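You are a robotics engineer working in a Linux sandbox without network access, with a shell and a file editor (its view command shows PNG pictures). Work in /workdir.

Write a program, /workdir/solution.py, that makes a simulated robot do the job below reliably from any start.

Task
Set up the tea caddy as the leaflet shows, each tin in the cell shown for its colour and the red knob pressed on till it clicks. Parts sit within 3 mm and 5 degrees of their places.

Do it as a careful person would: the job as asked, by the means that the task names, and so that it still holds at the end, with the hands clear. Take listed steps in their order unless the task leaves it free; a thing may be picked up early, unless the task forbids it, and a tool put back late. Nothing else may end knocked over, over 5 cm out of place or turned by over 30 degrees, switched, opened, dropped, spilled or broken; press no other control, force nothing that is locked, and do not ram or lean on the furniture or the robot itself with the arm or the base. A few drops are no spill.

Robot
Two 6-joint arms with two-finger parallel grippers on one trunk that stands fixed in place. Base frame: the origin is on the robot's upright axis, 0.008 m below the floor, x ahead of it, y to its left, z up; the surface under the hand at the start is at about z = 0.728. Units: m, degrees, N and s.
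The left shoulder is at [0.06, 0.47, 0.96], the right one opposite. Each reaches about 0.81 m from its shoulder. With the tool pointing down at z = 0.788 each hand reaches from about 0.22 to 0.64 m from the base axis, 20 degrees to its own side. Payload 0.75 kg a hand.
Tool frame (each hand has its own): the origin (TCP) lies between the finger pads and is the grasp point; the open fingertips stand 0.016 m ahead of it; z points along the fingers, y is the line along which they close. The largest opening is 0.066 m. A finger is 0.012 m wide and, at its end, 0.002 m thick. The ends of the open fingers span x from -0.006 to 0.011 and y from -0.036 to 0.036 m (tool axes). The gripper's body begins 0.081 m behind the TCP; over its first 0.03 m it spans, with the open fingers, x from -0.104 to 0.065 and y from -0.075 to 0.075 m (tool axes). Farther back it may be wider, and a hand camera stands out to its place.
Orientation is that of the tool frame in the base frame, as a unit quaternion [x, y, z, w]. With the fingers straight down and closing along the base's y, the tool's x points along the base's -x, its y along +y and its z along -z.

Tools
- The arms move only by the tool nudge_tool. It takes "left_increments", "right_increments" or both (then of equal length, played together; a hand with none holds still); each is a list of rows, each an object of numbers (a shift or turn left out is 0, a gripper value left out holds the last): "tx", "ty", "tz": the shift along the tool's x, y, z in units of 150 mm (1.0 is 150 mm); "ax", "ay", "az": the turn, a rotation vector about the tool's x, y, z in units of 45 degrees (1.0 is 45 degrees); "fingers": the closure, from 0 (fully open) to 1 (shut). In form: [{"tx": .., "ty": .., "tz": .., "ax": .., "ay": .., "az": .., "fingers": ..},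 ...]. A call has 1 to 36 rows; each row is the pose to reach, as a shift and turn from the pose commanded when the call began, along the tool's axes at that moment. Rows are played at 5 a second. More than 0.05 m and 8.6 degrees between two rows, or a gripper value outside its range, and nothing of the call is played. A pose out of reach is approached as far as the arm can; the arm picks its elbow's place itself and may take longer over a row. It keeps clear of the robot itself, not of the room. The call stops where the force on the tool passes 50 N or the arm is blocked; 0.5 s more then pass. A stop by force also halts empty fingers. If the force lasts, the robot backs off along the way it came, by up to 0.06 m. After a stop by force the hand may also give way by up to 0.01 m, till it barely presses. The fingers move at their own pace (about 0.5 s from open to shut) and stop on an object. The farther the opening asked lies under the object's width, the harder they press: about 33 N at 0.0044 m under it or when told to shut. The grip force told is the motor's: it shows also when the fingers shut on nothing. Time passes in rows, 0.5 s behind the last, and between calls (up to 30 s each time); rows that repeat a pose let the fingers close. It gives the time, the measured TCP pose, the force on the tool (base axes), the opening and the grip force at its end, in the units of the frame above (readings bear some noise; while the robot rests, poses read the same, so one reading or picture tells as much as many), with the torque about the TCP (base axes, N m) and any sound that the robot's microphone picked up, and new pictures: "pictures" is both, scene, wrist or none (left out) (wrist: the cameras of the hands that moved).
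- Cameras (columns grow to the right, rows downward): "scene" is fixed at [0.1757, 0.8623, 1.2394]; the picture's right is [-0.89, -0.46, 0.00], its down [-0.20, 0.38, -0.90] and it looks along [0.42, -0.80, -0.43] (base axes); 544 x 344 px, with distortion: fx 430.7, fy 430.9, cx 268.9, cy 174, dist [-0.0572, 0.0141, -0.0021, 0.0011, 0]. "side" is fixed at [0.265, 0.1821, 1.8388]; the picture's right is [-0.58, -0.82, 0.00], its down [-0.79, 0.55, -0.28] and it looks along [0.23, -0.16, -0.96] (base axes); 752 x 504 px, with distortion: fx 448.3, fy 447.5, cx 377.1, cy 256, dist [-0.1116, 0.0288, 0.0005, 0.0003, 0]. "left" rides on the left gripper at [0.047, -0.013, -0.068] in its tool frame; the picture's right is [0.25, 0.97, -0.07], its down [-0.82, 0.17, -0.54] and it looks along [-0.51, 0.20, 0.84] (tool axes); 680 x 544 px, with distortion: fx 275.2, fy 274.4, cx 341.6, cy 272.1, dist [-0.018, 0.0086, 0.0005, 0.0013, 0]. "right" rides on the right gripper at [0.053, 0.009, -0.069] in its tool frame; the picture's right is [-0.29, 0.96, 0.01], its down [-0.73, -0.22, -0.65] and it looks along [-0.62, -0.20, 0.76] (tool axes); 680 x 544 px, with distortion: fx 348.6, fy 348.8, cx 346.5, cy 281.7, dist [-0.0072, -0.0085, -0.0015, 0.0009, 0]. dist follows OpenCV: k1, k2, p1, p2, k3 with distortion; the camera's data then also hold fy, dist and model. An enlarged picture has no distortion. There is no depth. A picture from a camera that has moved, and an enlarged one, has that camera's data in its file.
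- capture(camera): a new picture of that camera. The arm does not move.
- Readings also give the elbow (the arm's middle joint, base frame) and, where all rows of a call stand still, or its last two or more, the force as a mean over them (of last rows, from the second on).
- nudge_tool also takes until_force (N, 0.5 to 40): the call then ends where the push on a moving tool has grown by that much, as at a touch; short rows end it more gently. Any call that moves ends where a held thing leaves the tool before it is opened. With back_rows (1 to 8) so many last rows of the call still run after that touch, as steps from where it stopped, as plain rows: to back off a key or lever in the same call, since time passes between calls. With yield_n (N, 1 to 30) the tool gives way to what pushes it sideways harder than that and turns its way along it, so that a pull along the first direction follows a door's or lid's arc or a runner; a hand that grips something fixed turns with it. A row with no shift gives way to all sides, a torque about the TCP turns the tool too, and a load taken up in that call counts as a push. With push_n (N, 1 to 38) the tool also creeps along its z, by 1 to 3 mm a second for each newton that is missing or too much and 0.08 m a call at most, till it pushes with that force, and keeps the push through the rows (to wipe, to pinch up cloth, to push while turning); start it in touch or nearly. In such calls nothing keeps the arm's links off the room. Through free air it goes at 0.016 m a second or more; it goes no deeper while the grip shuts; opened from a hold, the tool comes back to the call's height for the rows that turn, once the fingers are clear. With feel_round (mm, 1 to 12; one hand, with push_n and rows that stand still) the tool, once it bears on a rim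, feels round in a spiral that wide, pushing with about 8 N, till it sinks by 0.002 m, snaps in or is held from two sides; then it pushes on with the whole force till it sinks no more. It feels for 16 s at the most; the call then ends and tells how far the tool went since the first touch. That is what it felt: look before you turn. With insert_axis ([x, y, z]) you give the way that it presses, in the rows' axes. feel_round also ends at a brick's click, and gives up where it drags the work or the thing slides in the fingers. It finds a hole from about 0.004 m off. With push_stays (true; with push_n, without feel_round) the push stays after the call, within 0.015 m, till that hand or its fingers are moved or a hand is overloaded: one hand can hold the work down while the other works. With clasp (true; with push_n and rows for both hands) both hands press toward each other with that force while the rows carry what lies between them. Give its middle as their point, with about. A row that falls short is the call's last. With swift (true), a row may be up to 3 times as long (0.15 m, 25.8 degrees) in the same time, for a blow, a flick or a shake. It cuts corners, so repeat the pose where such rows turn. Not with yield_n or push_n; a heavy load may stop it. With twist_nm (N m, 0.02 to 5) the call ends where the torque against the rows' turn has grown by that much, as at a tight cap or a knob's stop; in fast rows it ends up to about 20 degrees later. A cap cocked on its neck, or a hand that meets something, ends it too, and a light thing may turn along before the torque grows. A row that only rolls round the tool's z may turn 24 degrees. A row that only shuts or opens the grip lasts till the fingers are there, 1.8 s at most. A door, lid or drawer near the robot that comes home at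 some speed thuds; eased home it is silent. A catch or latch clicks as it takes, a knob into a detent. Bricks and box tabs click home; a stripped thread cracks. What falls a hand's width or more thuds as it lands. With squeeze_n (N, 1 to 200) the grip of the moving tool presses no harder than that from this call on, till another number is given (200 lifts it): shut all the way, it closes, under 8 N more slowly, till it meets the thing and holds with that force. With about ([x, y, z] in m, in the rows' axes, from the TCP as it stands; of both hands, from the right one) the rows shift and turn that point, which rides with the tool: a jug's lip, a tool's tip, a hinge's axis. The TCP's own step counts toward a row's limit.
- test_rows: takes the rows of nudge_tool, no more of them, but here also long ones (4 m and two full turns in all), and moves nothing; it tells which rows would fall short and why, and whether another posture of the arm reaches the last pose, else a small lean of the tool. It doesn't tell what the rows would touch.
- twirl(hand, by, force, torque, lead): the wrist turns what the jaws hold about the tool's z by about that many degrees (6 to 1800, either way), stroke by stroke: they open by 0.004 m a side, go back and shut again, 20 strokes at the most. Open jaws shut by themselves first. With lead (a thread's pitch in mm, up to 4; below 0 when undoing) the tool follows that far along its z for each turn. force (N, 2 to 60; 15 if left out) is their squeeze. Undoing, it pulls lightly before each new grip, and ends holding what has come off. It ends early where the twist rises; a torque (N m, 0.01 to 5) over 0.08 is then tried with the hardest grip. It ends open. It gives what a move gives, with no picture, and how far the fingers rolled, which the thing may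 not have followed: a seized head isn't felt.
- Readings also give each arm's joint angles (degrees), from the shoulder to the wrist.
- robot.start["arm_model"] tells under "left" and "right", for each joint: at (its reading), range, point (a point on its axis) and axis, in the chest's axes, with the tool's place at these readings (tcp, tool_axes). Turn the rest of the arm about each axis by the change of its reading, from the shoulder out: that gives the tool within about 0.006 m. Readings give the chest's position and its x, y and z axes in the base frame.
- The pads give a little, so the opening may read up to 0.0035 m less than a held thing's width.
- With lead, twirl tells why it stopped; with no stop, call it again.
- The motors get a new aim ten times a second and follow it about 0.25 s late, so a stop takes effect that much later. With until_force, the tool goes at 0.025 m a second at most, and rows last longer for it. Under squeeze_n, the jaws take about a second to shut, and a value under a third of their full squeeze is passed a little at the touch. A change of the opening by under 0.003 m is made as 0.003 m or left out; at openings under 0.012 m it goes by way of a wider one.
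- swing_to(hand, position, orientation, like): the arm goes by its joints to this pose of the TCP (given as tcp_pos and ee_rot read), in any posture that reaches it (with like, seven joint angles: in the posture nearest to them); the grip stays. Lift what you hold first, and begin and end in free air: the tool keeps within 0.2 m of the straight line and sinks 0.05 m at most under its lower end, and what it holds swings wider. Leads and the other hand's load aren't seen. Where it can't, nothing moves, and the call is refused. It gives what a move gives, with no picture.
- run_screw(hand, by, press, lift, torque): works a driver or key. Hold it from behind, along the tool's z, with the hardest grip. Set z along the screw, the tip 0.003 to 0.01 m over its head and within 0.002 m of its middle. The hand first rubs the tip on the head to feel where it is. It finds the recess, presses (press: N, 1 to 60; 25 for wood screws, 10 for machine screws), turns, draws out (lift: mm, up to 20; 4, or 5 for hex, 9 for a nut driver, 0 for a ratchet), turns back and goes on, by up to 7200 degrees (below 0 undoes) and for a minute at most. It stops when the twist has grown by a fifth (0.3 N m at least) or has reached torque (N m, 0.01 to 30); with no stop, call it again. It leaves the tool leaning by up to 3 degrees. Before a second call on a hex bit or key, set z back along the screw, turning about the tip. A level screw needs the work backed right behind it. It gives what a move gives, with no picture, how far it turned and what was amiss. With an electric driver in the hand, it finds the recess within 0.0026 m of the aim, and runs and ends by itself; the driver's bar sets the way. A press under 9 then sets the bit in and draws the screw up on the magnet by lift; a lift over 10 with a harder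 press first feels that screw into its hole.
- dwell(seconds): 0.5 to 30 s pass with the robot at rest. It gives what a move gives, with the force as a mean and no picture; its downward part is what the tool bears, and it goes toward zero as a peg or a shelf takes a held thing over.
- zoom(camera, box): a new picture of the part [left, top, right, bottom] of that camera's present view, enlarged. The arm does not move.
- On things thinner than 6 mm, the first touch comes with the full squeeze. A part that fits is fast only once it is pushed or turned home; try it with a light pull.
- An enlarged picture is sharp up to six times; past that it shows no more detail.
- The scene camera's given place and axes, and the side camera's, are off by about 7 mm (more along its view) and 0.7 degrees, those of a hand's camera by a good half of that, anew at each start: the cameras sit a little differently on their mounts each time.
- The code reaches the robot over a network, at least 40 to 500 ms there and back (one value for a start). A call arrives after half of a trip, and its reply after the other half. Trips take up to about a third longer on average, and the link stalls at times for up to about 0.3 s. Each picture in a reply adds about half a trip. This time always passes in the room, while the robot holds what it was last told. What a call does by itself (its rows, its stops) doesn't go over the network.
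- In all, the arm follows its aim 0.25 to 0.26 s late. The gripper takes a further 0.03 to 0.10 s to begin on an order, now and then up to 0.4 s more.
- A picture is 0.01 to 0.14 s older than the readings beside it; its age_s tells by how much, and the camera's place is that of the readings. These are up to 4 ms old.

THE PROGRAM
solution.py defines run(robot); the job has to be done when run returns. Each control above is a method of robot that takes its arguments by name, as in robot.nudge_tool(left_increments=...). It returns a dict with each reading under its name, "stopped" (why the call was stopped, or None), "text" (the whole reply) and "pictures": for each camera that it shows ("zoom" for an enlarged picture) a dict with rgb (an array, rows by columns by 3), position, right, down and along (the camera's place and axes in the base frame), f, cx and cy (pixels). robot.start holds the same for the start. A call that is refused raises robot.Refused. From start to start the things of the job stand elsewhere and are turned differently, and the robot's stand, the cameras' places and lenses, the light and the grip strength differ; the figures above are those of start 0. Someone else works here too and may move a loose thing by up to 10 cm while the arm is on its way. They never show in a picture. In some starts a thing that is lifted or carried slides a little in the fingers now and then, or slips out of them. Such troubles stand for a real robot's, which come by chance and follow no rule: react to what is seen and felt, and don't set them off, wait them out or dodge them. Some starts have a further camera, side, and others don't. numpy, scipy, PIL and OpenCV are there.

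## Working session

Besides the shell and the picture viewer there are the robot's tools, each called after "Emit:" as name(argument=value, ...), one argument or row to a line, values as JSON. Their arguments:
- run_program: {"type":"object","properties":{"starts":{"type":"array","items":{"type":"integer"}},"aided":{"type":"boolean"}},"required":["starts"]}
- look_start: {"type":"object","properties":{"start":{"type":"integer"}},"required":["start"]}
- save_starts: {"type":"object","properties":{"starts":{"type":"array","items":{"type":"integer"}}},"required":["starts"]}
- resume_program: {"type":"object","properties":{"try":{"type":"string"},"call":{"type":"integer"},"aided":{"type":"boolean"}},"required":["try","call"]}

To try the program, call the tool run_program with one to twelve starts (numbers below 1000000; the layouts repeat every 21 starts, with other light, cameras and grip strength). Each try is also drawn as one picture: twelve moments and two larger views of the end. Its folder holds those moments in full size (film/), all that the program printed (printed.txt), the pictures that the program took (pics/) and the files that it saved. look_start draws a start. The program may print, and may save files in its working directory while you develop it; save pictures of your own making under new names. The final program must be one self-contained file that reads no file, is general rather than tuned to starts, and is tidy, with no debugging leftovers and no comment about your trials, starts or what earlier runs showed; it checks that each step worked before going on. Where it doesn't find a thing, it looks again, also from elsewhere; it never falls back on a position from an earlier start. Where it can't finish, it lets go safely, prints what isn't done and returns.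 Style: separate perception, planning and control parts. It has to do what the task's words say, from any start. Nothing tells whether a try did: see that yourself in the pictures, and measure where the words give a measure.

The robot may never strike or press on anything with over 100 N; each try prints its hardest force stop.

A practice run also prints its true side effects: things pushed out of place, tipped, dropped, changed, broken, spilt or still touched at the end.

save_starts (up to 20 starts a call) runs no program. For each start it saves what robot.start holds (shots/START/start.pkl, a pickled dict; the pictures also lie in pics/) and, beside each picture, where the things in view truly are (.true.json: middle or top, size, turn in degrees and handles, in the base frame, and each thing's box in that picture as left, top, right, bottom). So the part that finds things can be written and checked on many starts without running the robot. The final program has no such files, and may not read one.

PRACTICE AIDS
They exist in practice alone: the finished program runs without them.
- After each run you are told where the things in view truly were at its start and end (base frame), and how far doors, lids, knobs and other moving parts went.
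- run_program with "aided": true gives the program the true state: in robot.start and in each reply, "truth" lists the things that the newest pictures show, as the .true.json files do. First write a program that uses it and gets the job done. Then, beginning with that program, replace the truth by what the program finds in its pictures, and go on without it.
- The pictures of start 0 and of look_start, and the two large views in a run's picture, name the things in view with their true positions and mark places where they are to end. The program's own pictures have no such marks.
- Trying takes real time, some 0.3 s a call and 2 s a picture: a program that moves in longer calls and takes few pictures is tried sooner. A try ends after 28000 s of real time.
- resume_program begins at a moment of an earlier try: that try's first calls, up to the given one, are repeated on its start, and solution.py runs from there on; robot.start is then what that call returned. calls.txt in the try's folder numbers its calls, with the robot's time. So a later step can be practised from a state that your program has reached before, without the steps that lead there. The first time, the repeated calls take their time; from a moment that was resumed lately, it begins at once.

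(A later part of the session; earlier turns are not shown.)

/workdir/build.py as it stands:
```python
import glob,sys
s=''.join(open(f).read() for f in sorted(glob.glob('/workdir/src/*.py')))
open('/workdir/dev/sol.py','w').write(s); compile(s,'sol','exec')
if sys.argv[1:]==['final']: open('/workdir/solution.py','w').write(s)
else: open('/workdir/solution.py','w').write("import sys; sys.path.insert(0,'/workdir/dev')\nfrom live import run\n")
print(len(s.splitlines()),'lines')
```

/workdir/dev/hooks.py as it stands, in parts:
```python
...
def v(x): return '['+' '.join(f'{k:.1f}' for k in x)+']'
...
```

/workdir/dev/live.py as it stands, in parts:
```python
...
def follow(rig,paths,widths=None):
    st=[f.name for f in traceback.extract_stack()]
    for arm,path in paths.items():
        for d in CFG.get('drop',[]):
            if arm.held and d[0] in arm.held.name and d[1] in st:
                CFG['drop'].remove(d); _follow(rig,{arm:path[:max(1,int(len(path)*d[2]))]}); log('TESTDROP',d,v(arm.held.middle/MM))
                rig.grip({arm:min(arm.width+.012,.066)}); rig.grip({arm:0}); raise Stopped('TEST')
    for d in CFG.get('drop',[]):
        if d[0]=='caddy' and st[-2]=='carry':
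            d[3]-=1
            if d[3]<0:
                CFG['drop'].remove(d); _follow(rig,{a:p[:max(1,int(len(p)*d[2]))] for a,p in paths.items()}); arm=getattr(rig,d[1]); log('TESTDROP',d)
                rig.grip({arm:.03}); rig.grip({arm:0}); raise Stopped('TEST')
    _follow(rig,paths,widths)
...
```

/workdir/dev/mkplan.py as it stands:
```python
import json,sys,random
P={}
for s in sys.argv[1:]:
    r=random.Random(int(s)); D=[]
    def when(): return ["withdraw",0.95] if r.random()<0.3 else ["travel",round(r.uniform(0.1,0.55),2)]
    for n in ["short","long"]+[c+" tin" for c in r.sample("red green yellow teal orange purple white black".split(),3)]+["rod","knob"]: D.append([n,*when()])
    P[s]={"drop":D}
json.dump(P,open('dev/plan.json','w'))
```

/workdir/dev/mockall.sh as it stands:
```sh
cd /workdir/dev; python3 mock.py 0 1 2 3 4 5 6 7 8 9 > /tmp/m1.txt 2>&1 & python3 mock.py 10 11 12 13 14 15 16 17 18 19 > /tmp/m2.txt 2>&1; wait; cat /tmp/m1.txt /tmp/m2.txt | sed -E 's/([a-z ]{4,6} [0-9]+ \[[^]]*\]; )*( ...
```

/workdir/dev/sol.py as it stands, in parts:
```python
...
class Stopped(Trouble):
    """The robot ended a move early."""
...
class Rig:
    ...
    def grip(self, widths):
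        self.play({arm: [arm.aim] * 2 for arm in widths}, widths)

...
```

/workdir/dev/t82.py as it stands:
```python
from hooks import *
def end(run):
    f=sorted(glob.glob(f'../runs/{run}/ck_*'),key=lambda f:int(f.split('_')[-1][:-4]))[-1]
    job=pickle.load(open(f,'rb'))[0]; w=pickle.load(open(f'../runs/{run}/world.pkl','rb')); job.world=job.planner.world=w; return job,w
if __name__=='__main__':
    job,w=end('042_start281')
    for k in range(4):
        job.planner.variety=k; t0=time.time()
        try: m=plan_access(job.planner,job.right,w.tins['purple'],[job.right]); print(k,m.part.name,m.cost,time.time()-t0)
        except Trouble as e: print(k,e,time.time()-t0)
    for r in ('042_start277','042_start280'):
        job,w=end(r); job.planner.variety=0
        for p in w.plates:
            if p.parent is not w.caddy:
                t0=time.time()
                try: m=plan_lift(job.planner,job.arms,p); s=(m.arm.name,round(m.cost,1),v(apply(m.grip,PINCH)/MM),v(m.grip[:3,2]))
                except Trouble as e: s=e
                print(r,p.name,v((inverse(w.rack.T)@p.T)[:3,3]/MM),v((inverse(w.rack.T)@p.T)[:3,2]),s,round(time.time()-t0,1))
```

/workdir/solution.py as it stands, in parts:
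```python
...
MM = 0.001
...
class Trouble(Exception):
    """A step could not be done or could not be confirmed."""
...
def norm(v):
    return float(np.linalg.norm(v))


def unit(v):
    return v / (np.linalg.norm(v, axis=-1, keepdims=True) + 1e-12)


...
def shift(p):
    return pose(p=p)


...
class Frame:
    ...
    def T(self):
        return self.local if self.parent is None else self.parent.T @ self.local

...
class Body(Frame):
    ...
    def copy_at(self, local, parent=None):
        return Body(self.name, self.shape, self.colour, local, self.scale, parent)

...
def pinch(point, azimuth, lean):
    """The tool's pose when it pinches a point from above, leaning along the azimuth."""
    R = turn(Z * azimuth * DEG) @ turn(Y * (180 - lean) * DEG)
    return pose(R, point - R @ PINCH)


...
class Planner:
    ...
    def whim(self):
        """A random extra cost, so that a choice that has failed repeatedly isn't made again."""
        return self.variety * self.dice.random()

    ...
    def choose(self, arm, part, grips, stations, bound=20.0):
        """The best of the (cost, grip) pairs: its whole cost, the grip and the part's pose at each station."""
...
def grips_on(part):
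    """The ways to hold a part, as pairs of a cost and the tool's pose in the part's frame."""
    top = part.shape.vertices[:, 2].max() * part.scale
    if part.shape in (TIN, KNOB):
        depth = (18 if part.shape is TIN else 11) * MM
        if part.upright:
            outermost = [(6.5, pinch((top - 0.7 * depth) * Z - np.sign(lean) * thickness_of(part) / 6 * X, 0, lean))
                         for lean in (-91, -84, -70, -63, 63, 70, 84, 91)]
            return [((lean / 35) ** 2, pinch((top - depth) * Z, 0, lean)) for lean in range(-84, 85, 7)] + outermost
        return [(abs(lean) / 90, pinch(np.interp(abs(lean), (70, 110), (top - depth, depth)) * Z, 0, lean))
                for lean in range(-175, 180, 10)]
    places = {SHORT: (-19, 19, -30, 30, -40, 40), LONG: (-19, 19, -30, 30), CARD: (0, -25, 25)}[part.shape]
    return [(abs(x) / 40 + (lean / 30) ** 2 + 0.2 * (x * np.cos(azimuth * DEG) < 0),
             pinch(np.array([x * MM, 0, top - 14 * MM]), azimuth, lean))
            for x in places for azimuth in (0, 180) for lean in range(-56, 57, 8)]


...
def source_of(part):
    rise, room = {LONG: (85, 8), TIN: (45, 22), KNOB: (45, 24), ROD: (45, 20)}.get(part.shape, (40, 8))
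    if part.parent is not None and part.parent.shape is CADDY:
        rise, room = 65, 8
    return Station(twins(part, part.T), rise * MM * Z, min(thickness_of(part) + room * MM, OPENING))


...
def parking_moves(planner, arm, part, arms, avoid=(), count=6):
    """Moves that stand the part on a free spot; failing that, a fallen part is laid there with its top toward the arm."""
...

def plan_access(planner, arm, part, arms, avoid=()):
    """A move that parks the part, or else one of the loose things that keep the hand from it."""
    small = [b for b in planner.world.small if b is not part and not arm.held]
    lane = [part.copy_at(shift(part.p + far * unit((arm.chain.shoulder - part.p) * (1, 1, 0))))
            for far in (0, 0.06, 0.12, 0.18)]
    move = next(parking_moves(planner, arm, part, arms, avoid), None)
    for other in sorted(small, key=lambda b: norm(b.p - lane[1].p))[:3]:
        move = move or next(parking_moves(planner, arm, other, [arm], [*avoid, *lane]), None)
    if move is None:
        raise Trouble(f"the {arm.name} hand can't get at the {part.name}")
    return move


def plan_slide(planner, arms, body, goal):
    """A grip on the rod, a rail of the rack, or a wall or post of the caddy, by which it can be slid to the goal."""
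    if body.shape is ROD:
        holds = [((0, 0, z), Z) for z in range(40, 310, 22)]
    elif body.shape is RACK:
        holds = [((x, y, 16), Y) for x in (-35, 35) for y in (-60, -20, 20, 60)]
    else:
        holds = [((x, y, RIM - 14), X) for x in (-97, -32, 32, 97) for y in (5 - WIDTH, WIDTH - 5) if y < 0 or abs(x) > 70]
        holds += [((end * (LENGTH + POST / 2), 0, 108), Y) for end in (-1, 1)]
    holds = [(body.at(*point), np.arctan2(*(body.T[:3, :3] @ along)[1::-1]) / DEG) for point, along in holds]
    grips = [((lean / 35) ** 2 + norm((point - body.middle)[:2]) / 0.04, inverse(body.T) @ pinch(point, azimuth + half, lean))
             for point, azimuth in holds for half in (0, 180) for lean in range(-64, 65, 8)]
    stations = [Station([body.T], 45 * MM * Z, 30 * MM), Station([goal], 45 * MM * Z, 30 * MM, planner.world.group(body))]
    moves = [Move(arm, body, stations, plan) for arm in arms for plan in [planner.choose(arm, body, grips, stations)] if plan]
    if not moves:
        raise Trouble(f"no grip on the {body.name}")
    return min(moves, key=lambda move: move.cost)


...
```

```bash
cd /workdir && PYTHONPATH=. python3 - <<'E'
from dev.ed import *
cut('h_planning','def plan_access(','def plan_slide(','''def plan_access(planner, arm, part, users, avoid=()):
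    """A move, by this hand or else the other, that parks the part or one of the loose things that are in the way."""
    def direct(hand):
        return parking_moves(planner, hand, part, {hand, *users}, avoid)

    def clearing(hand):
        toward = unit((hand.chain.shoulder - part.p) * (1, 1, 0))
        lane = [part.copy_at(shift(part.p + far * toward)) for far in (0, 0.06, 0.12, 0.18)]
        if not hand.held and planner.choose(hand, part, grips_on(part), [source_of(part, small)]):
            for other in sorted(small, key=lambda b: norm(b.p - lane[1].p) + 0.1 * planner.whim())[:3]:
                yield from parking_moves(planner, hand, other, [hand], [*avoid, *lane])

    small = [b for b in planner.world.small if b is not part]
    hands = [arm, *(other for other in planner.arms if other is not arm and not (other.held or arm.held))]
    move = next(itertools.chain(*map(direct, hands), *map(clearing, hands)), None)
    if move is None:
        raise Trouble(f"the hands can't get at the {part.name}")
    return move


''')
E
python3 build.py; cp bak/solution_036.py solution.py; cd dev; cat > t95.py <<'E'
from t82 import *
for r in ('042_start281','043_start299'):
    job,w=end(r)
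    for k in range(3):
        job.planner.variety=k; t0=time.time()
        try: m=plan_access(job.planner,job.right,w.tins['purple'],[job.right]); print(r,k,m.arm.name,m.part.name,m.cost,time.time()-t0)
        except Trouble as e: print(r,k,e,v(w.tins['purple'].middle/MM),w.tins['purple'].T[:3,2],time.time()-t0)
E
python3 t95.py; cd ..; time bash dev/mockall.sh 2>&1 | cut -c1-200; cp bak/solution_036.py solution.py
```

```text
3000 lines
042_start281 0 the hands can't get at the purple tin [699.6 -189.8 730.1] [-0.5  0.9 -0. ] 1.4167757034301758
042_start281 1 the hands can't get at the purple tin [699.6 -189.8 730.1] [-0.5  0.9 -0. ] 1.4345626831054688
042_start281 2 right purple tin 5.476434844507565 0.373934268951416
043_start299 0 the hands can't get at the purple tin [698.6 -16.1 750.8] [ 0.7  0.7 -0. ] 1.264815330505371
043_start299 1 the hands can't get at the purple tin [698.6 -16.1 750.8] [ 0.7  0.7 -0. ] 1.2641749382019043
043_start299 2 the hands can't get at the purple tin [698.6 -16.1 750.8] [ 0.7  0.7 -0. ] 1.2860724925994873
## 0 l 47 lean 21 r 21 lean 0 DONE 367 sim 824s calls 367 cpu 18s
## 1 l 38 lean 14 r 17 lean 0 DONE 408 sim 917s calls 408 cpu 20s
## 2 l 46 lean 21 r 22 lean 0 DONE 391 sim 863s calls 391 cpu 22s
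## 3 l 24 lean 14 r 19 lean 0 DONE 394 sim 843s calls 394 cpu 22s
## 4 l 25 lean 0 r 23 lean 0 DONE 396 sim 850s calls 396 cpu 18s
## 5 l 52 lean 28 r 26 lean 0 DONE 401 sim 855s calls 401 cpu 20s
## 6 l 42 lean 21 r 25 lean 0 DONE 413 sim 890s calls 413 cpu 23s
## 7 l 26 lean 21 r 25 lean 10 DONE 399 sim 871s calls 399 cpu 24s
## 8 l 45 lean 28 r 22 lean 0 DONE 404 sim 857s calls 404 cpu 21s
## 9 l 18 lean 7 r 26 lean 0 DONE 392 sim 850s calls 392 cpu 21s
## 10 l 34 lean 21 r 25 lean 0 DONE 387 sim 814s calls 387 cpu 19s
## 11 l 34 lean 14 r 30 lean 0 DONE 401 sim 856s calls 401 cpu 19s
## 12 l 45 lean 21 r 18 lean 0 DONE 389 sim 829s calls 389 cpu 20s
## 13 l 41 lean 28 r 23 lean 0 DONE 403 sim 863s calls 403 cpu 20s
## 14 l 22 lean 7 r 26 lean 0 DONE 389 sim 825s calls 389 cpu 20s
## 15 l 41 lean 21 r 23 lean 0 DONE 386 sim 841s calls 386 cpu 21s
## 16 l 34 lean 21 r 20 lean 0 DONE 392 sim 831s calls 392 cpu 20s
## 17 9  caddy unseen. take<pick<slide<bring_caddy<prep| GAVE UP sim 23s calls 12 cpu 3s
## 18 l 35 lean 21 r 24 lean 0 DONE 398 sim 853s calls 398 cpu 22s
## 19 l 24 lean 7 r 26 lean 0 DONE 388 sim 820s calls 388 cpu 23s
real	3m28.608s
user	6m28.748s
sys	0m1.130s
```

```bash
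cd /workdir && PYTHONPATH=. python3 - <<'E'
from dev.ed import *
sub('h_planning','''        return [(abs(lean) / 90, pinch(np.interp(abs(lean), (70, 110), (top - depth, depth)) * Z, 0, lean))
                for lean in range(-175, 180, 10)]
''','''        return [(cost + abs(lean) / 90, pinch(np.interp(abs(lean), (70, 110), (top - inward, inward)) * Z, 0, lean))
                for cost, inward in ((0, depth), (4, 0.5 * depth)) for lean in range(-175, 180, 10)]
''')
E
python3 build.py; cp bak/solution_036.py solution.py; cd dev; python3 t95.py; cat ../src/i_control.py
```

```text
3000 lines
042_start281 0 the hands can't get at the purple tin [699.6 -189.8 730.1] [-0.5  0.9 -0. ] 1.9737873077392578
042_start281 1 the hands can't get at the purple tin [699.6 -189.8 730.1] [-0.5  0.9 -0. ] 2.0844314098358154
042_start281 2 right purple tin 5.896258952986374 0.5650417804718018
043_start299 0 the hands can't get at the purple tin [698.6 -16.1 750.8] [ 0.7  0.7 -0. ] 1.7432055473327637
043_start299 1 the hands can't get at the purple tin [698.6 -16.1 750.8] [ 0.7  0.7 -0. ] 1.7157161235809326
043_start299 2 the hands can't get at the purple tin [698.6 -16.1 750.8] [ 0.7  0.7 -0. ] 1.7696049213409424


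# =============================================================================
# Control: moving soft joints that have friction
# =============================================================================

FRICTION = np.array([0.24, 0.6, 0.36, 0.12, 0.04, 0.25]) * DEG   # how far a joint trails its aim
DROOP = np.array([0, 2.3, 1.7, 0, 0, 0]) * DEG                   # per metre of the weight's lever
FINEST = np.array([0.05, 0.07, 0.1, 0.1, 0, 0.15]) * DEG         # smaller corrections are left out
STIFFNESS = np.array([43, 265, 227, 78, 37, 10.4])                # N m per radian
LEARNING = np.array([0.5, 0.6, 0.5, 0.3, 0.2, 0.3])
MOST_ROWS = 36


class Stopped(Trouble):
    """The robot ended a move early."""


def row_between(A, B):
    step = difference(A, B) / np.repeat([0.15, 45 * DEG], 3)
    return dict(zip(("tx", "ty", "tz", "ax", "ay", "az"), map(float, step)))


class Arm(Limb):
    """A limb with its motors' aim, and the leads of that aim at which each joint starts to move."""

    def __init__(self, name, start):
        chain = Chain(name, start)
        super().__init__(chain, chain.read(start), start[name + "_gripper_width"])
        self.name, self.held, self.taken, self.exit = name, None, None, None
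        self.aim, self.heading = self.neutral(self.q), np.zeros(6)
        self.forget_leads()

    def forget_leads(self):
        self.leads = {sign: sign * FRICTION for sign in (-1, 1)}

    def grips(self, thickness):
        return max(thickness - 5 * MM, 1.2 * MM) < self.width < thickness + 4 * MM

    def neutral(self, q):
        return q - DROOP * self.chain.levers(q)

    def slack_aim(self):
        return self.neutral(self.q) + (self.leads[1] + self.leads[-1]) / 2

    def pressing_aim(self, force, point=PINCH, q=None):
        """The aim at which the tool, with the joints at q, presses with this force."""
        q = self.q if q is None else q
        bend = self.chain.jacobian(q + self.chain.error(q), point)[:3].T @ force / STIFFNESS
        slack = (self.leads[1] - self.leads[-1]) / 2
        return self.neutral(q) + self.leads[-1] + slack + bend + np.clip(2 * bend, -slack, slack)

    def adopt_trim(self):
        self.trim = inverse(self.chain.forward(self.q + self.chain.error(self.q))) @ self.tool.local

    def line(self, goal, step=6 * MM):
        """Joint readings along the straight way to the goal."""
        poses = [T @ inverse(self.trim) for T in steps_between(self.tool.T, goal, step)]
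        if self.chain.strain(poses[-1]) > 1.25:
            raise Trouble(f"the {self.name} hand can't reach its place")
        return [self.chain.readings_for(T) for T in poses]

    def aims_for(self, path):
        """The motors' aims that draw the joints along a path of readings; the first takes up the slack."""
        aims, aim, resting = [], self.aim, self.q
        self.heading = np.zeros(6)
        for q in path:
            moves = np.abs(q - resting) > FINEST
            lead = np.where(q > resting, self.leads[1], self.leads[-1])
            if not aims:
                aims.append(np.where(moves & ((q > resting) != (aim > self.neutral(resting) + lead)),
                                     self.neutral(resting) + lead, aim))
            self.heading = np.where(moves, np.sign(q - resting), self.heading)
            aim, resting = np.where(moves, self.neutral(q) + lead, aim), np.where(moves, q, resting)
            aims.append(aim)
        return aims

    def in_rows(self, aims):
        """The aims, with more between them where a step is too long for one row."""
        rows = []
        for a, b in zip([self.aim, *aims], aims):
            step = difference(self.chain.forward(a), self.chain.forward(b))
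            rows += list(np.linspace(a, b, int(max(norm(step[:3]) / 0.046, norm(step[3:]) / (8 * DEG))) + 2)[1:])
        return rows

    def learn(self):
        """After a move through free air, correct the leads by those that the joints needed."""
        expected = np.where(self.heading > 0, self.leads[1], self.leads[-1])
        surprise = np.clip(self.aim - self.neutral(self.q) - expected, -DEG, DEG) * np.abs(self.heading) * LEARNING
        for sign in (-1, 1):
            self.leads[sign] = self.leads[sign] + surprise * np.where(self.heading == sign, 1, [0.4] * 3 + [1] * 3)
        width = np.clip(self.leads[1] - self.leads[-1], FRICTION, 3.5 * FRICTION)
        middle = np.clip((self.leads[1] + self.leads[-1]) / 2, -2 * DEG, 2 * DEG)
        self.leads = {sign: middle + sign * width / 2 for sign in (-1, 1)}


class Rig:
    """Both arms, and all the calls that move them."""

    def __init__(self, robot):
        self.robot, self.reply, self.clicks = robot, robot.start, 0
        self.arms = self.left, self.right = [Arm(name, robot.start) for name in ("left", "right")]

    def other(self, arm):
        return self.right if arm is self.left else self.left

    def bears(self, arm):
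        """Whether the hand or its load rests on something."""
        return self.reply[arm.name + "_force"][2] > 7

    def _call(self, control, **arguments):
        try:
            self.reply = reply = control(**arguments)
        except self.robot.Refused as refusal:
            raise Stopped(str(refusal)) from refusal
        self.clicks += any(sound in reply["text"] for sound in ("snap", "click"))
        for arm in self.arms:
            arm.q, arm.width = arm.chain.read(reply), reply[arm.name + "_gripper_width"]
            arm.place()

    def reset_aim(self, arm, aim=None):
        """Give the arm an absolute aim, so that later rows count from a known pose."""
        aim = arm.slack_aim() if aim is None else aim
        T = arm.chain.forward(aim)
        try:
            self._call(self.robot.swing_to, hand=arm.name, position=T[:3, 3].tolist(),
                       orientation=Rotation.from_matrix(T[:3, :3]).as_quat().tolist(),
                       like=list(map(float, self.reply[arm.name + "_joint angles"])))
            arm.aim = aim
        except Stopped:
            arm.aim = arm.q   # where the robot leaves it after a stop or a release

    def play(self, aims, widths=None):
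        """Send each arm's aims as rows, with the fingers' opening where one is given."""
        aims = {arm: arm.in_rows(path) for arm, path in aims.items()}
        count = max(map(len, aims.values()))
        for first in range(0, count, MOST_ROWS):
            rows, ends = {}, {}
            for arm, path in aims.items():
                part = [path[min(k, len(path) - 1)] for k in range(first, min(first + MOST_ROWS, count))]
                grip = {"fingers": float(np.clip(1 - widths[arm] / OPENING, 0, 1))} if arm in (widths or {}) else {}
                origin, ends[arm] = arm.chain.forward(arm.aim), part[-1]
                rows[arm.name + "_increments"] = [{**row_between(origin, arm.chain.forward(q)), **grip} for q in part]
            self._call(self.robot.nudge_tool, **rows)
            for arm, aim in ends.items():
                arm.aim = aim
            why = self.reply["stopped"] or ("out of reach" in self.reply["text"] and "a pose was out of reach")
            if why:
                for arm in self.arms:
                    self.reset_aim(arm)
                raise Stopped(why)

    def follow(self, paths, widths=None):
        """Move through free air along paths of joint readings."""
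        self.play({arm: arm.aims_for(path) for arm, path in paths.items()}, widths)
        for arm in paths:
            if not self.bears(arm):
                arm.learn()

    def settle(self, arm, goal, within=1.2 * MM, points=PINCH, step=6 * MM, tries=6):
        """Go straight to the goal, and correct until the given points of the tool are there or it touches down."""
        for done in range(tries):
            miss = np.linalg.norm(apply(goal, points) - apply(arm.tool.T, points), axis=-1).max()
            touching = done and self.bears(arm)
            if (done >= 2 or touching) and miss > 9 * MM:
                arm.forget_leads()
                self.reset_aim(arm)
                raise Stopped(f"something is in the {arm.name} hand's way")
            if touching:
                return self.relax(arm)
            if miss < within and norm(difference(goal, arm.tool.T)[3:]) < 0.8 * DEG:
                return
            self.follow({arm: arm.line(goal, step)})

    def feed(self, arm, goal, way, point=PINCH, force=3.0, stride=12 * MM):
        """Advance along `way` to the goal in growing steps, pressing with the force (N) on whatever blocks.

        Returns the distance that is left.
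        """
        def miss():
            return apply(goal, point) - apply(arm.tool.T, point)

        step, stalls, aside = 4 * MM, 0, np.zeros(3)
        while miss() @ way > MM and stalls < 2:
            before = miss() @ way
            aimed = max(before - step, 0)
            self.play({arm: arm.aims_for(arm.line(shift(aside - aimed * way) @ goal, 5 * MM))})
            left = miss() @ way
            if left - aimed < min(2.5 * MM, max(0.6 * (before - aimed), MM)):
                step, stalls = min(1.5 * step, stride), 0
                aside = np.clip(aside + 0.35 * (miss() - left * way), -2 * MM, 2 * MM)
            else:
                self.play({arm: [arm.pressing_aim(force * (1 + stalls / 2) * way, point)] * 2})
                step, stalls = 3 * MM, stalls + 1 + (aimed == 0) if before - miss() @ way < 1.5 * MM else 0
        return miss() @ way

    def set_down(self, heights):
        """Lower each hand to its height, or until its load comes to rest on something."""
        goals = {arm: pose(arm.tool.T[:3, :3], (*arm.tool.p[:2], height)) for arm, height in heights.items()}
        fall = max((arm.tool.p[2] - height for arm, height in heights.items()), default=0)
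        for rise in np.arange(-2 * MM, fall - 4 * MM, 9 * MM)[::-1]:
            goals = {arm: goal for arm, goal in goals.items() if not self.bears(arm)}
            if goals:
                self.follow({arm: arm.line(shift(rise * Z) @ goal, 4 * MM) for arm, goal in goals.items()})

    def grip(self, widths):
        self.play({arm: [arm.aim] * 2 for arm in widths}, widths)

    def relax(self, *arms):
        """Stop pressing: bring the aim back to where the joints stand."""
        self.ease({arm: arm.slack_aim() for arm in arms})

    def ease(self, aims):
        rows = int(max(np.abs(aim - arm.aim).max() for arm, aim in aims.items()) / DEG) + 2
        self.play({arm: list(np.linspace(arm.aim, aim, rows + 1)[1:]) for arm, aim in aims.items()})
```

```bash
cd /workdir && PYTHONPATH=. python3 - <<'E'
from dev.ed import *
sub('h_planning','''        return [(cost + abs(lean) / 90, pinch(np.interp(abs(lean), (70, 110), (top - inward, inward)) * Z, 0, lean))
                for cost, inward in ((0, depth), (4, 0.5 * depth)) for lean in range(-175, 180, 10)]
''','''        return [(abs(lean) / 90, pinch(np.interp(abs(lean), (70, 110), (top - depth, depth)) * Z, 0, lean))
                for lean in range(-175, 180, 10)]
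''')
sub('dev/live.py',"rig.grip({arm:0}); raise Stopped('TEST')","rig.grip({arm:0}); raise Stopped('TEST '+d[0][:4])")
E
python3 dev/mkplan.py 316 318 319 321 323 324 325 327 328 331 332 334; cp dev/plan.json dev/plan044.json; python3 build.py; rm -rf bak/14; cp -r src bak/14
```

```text
3000 lines
```

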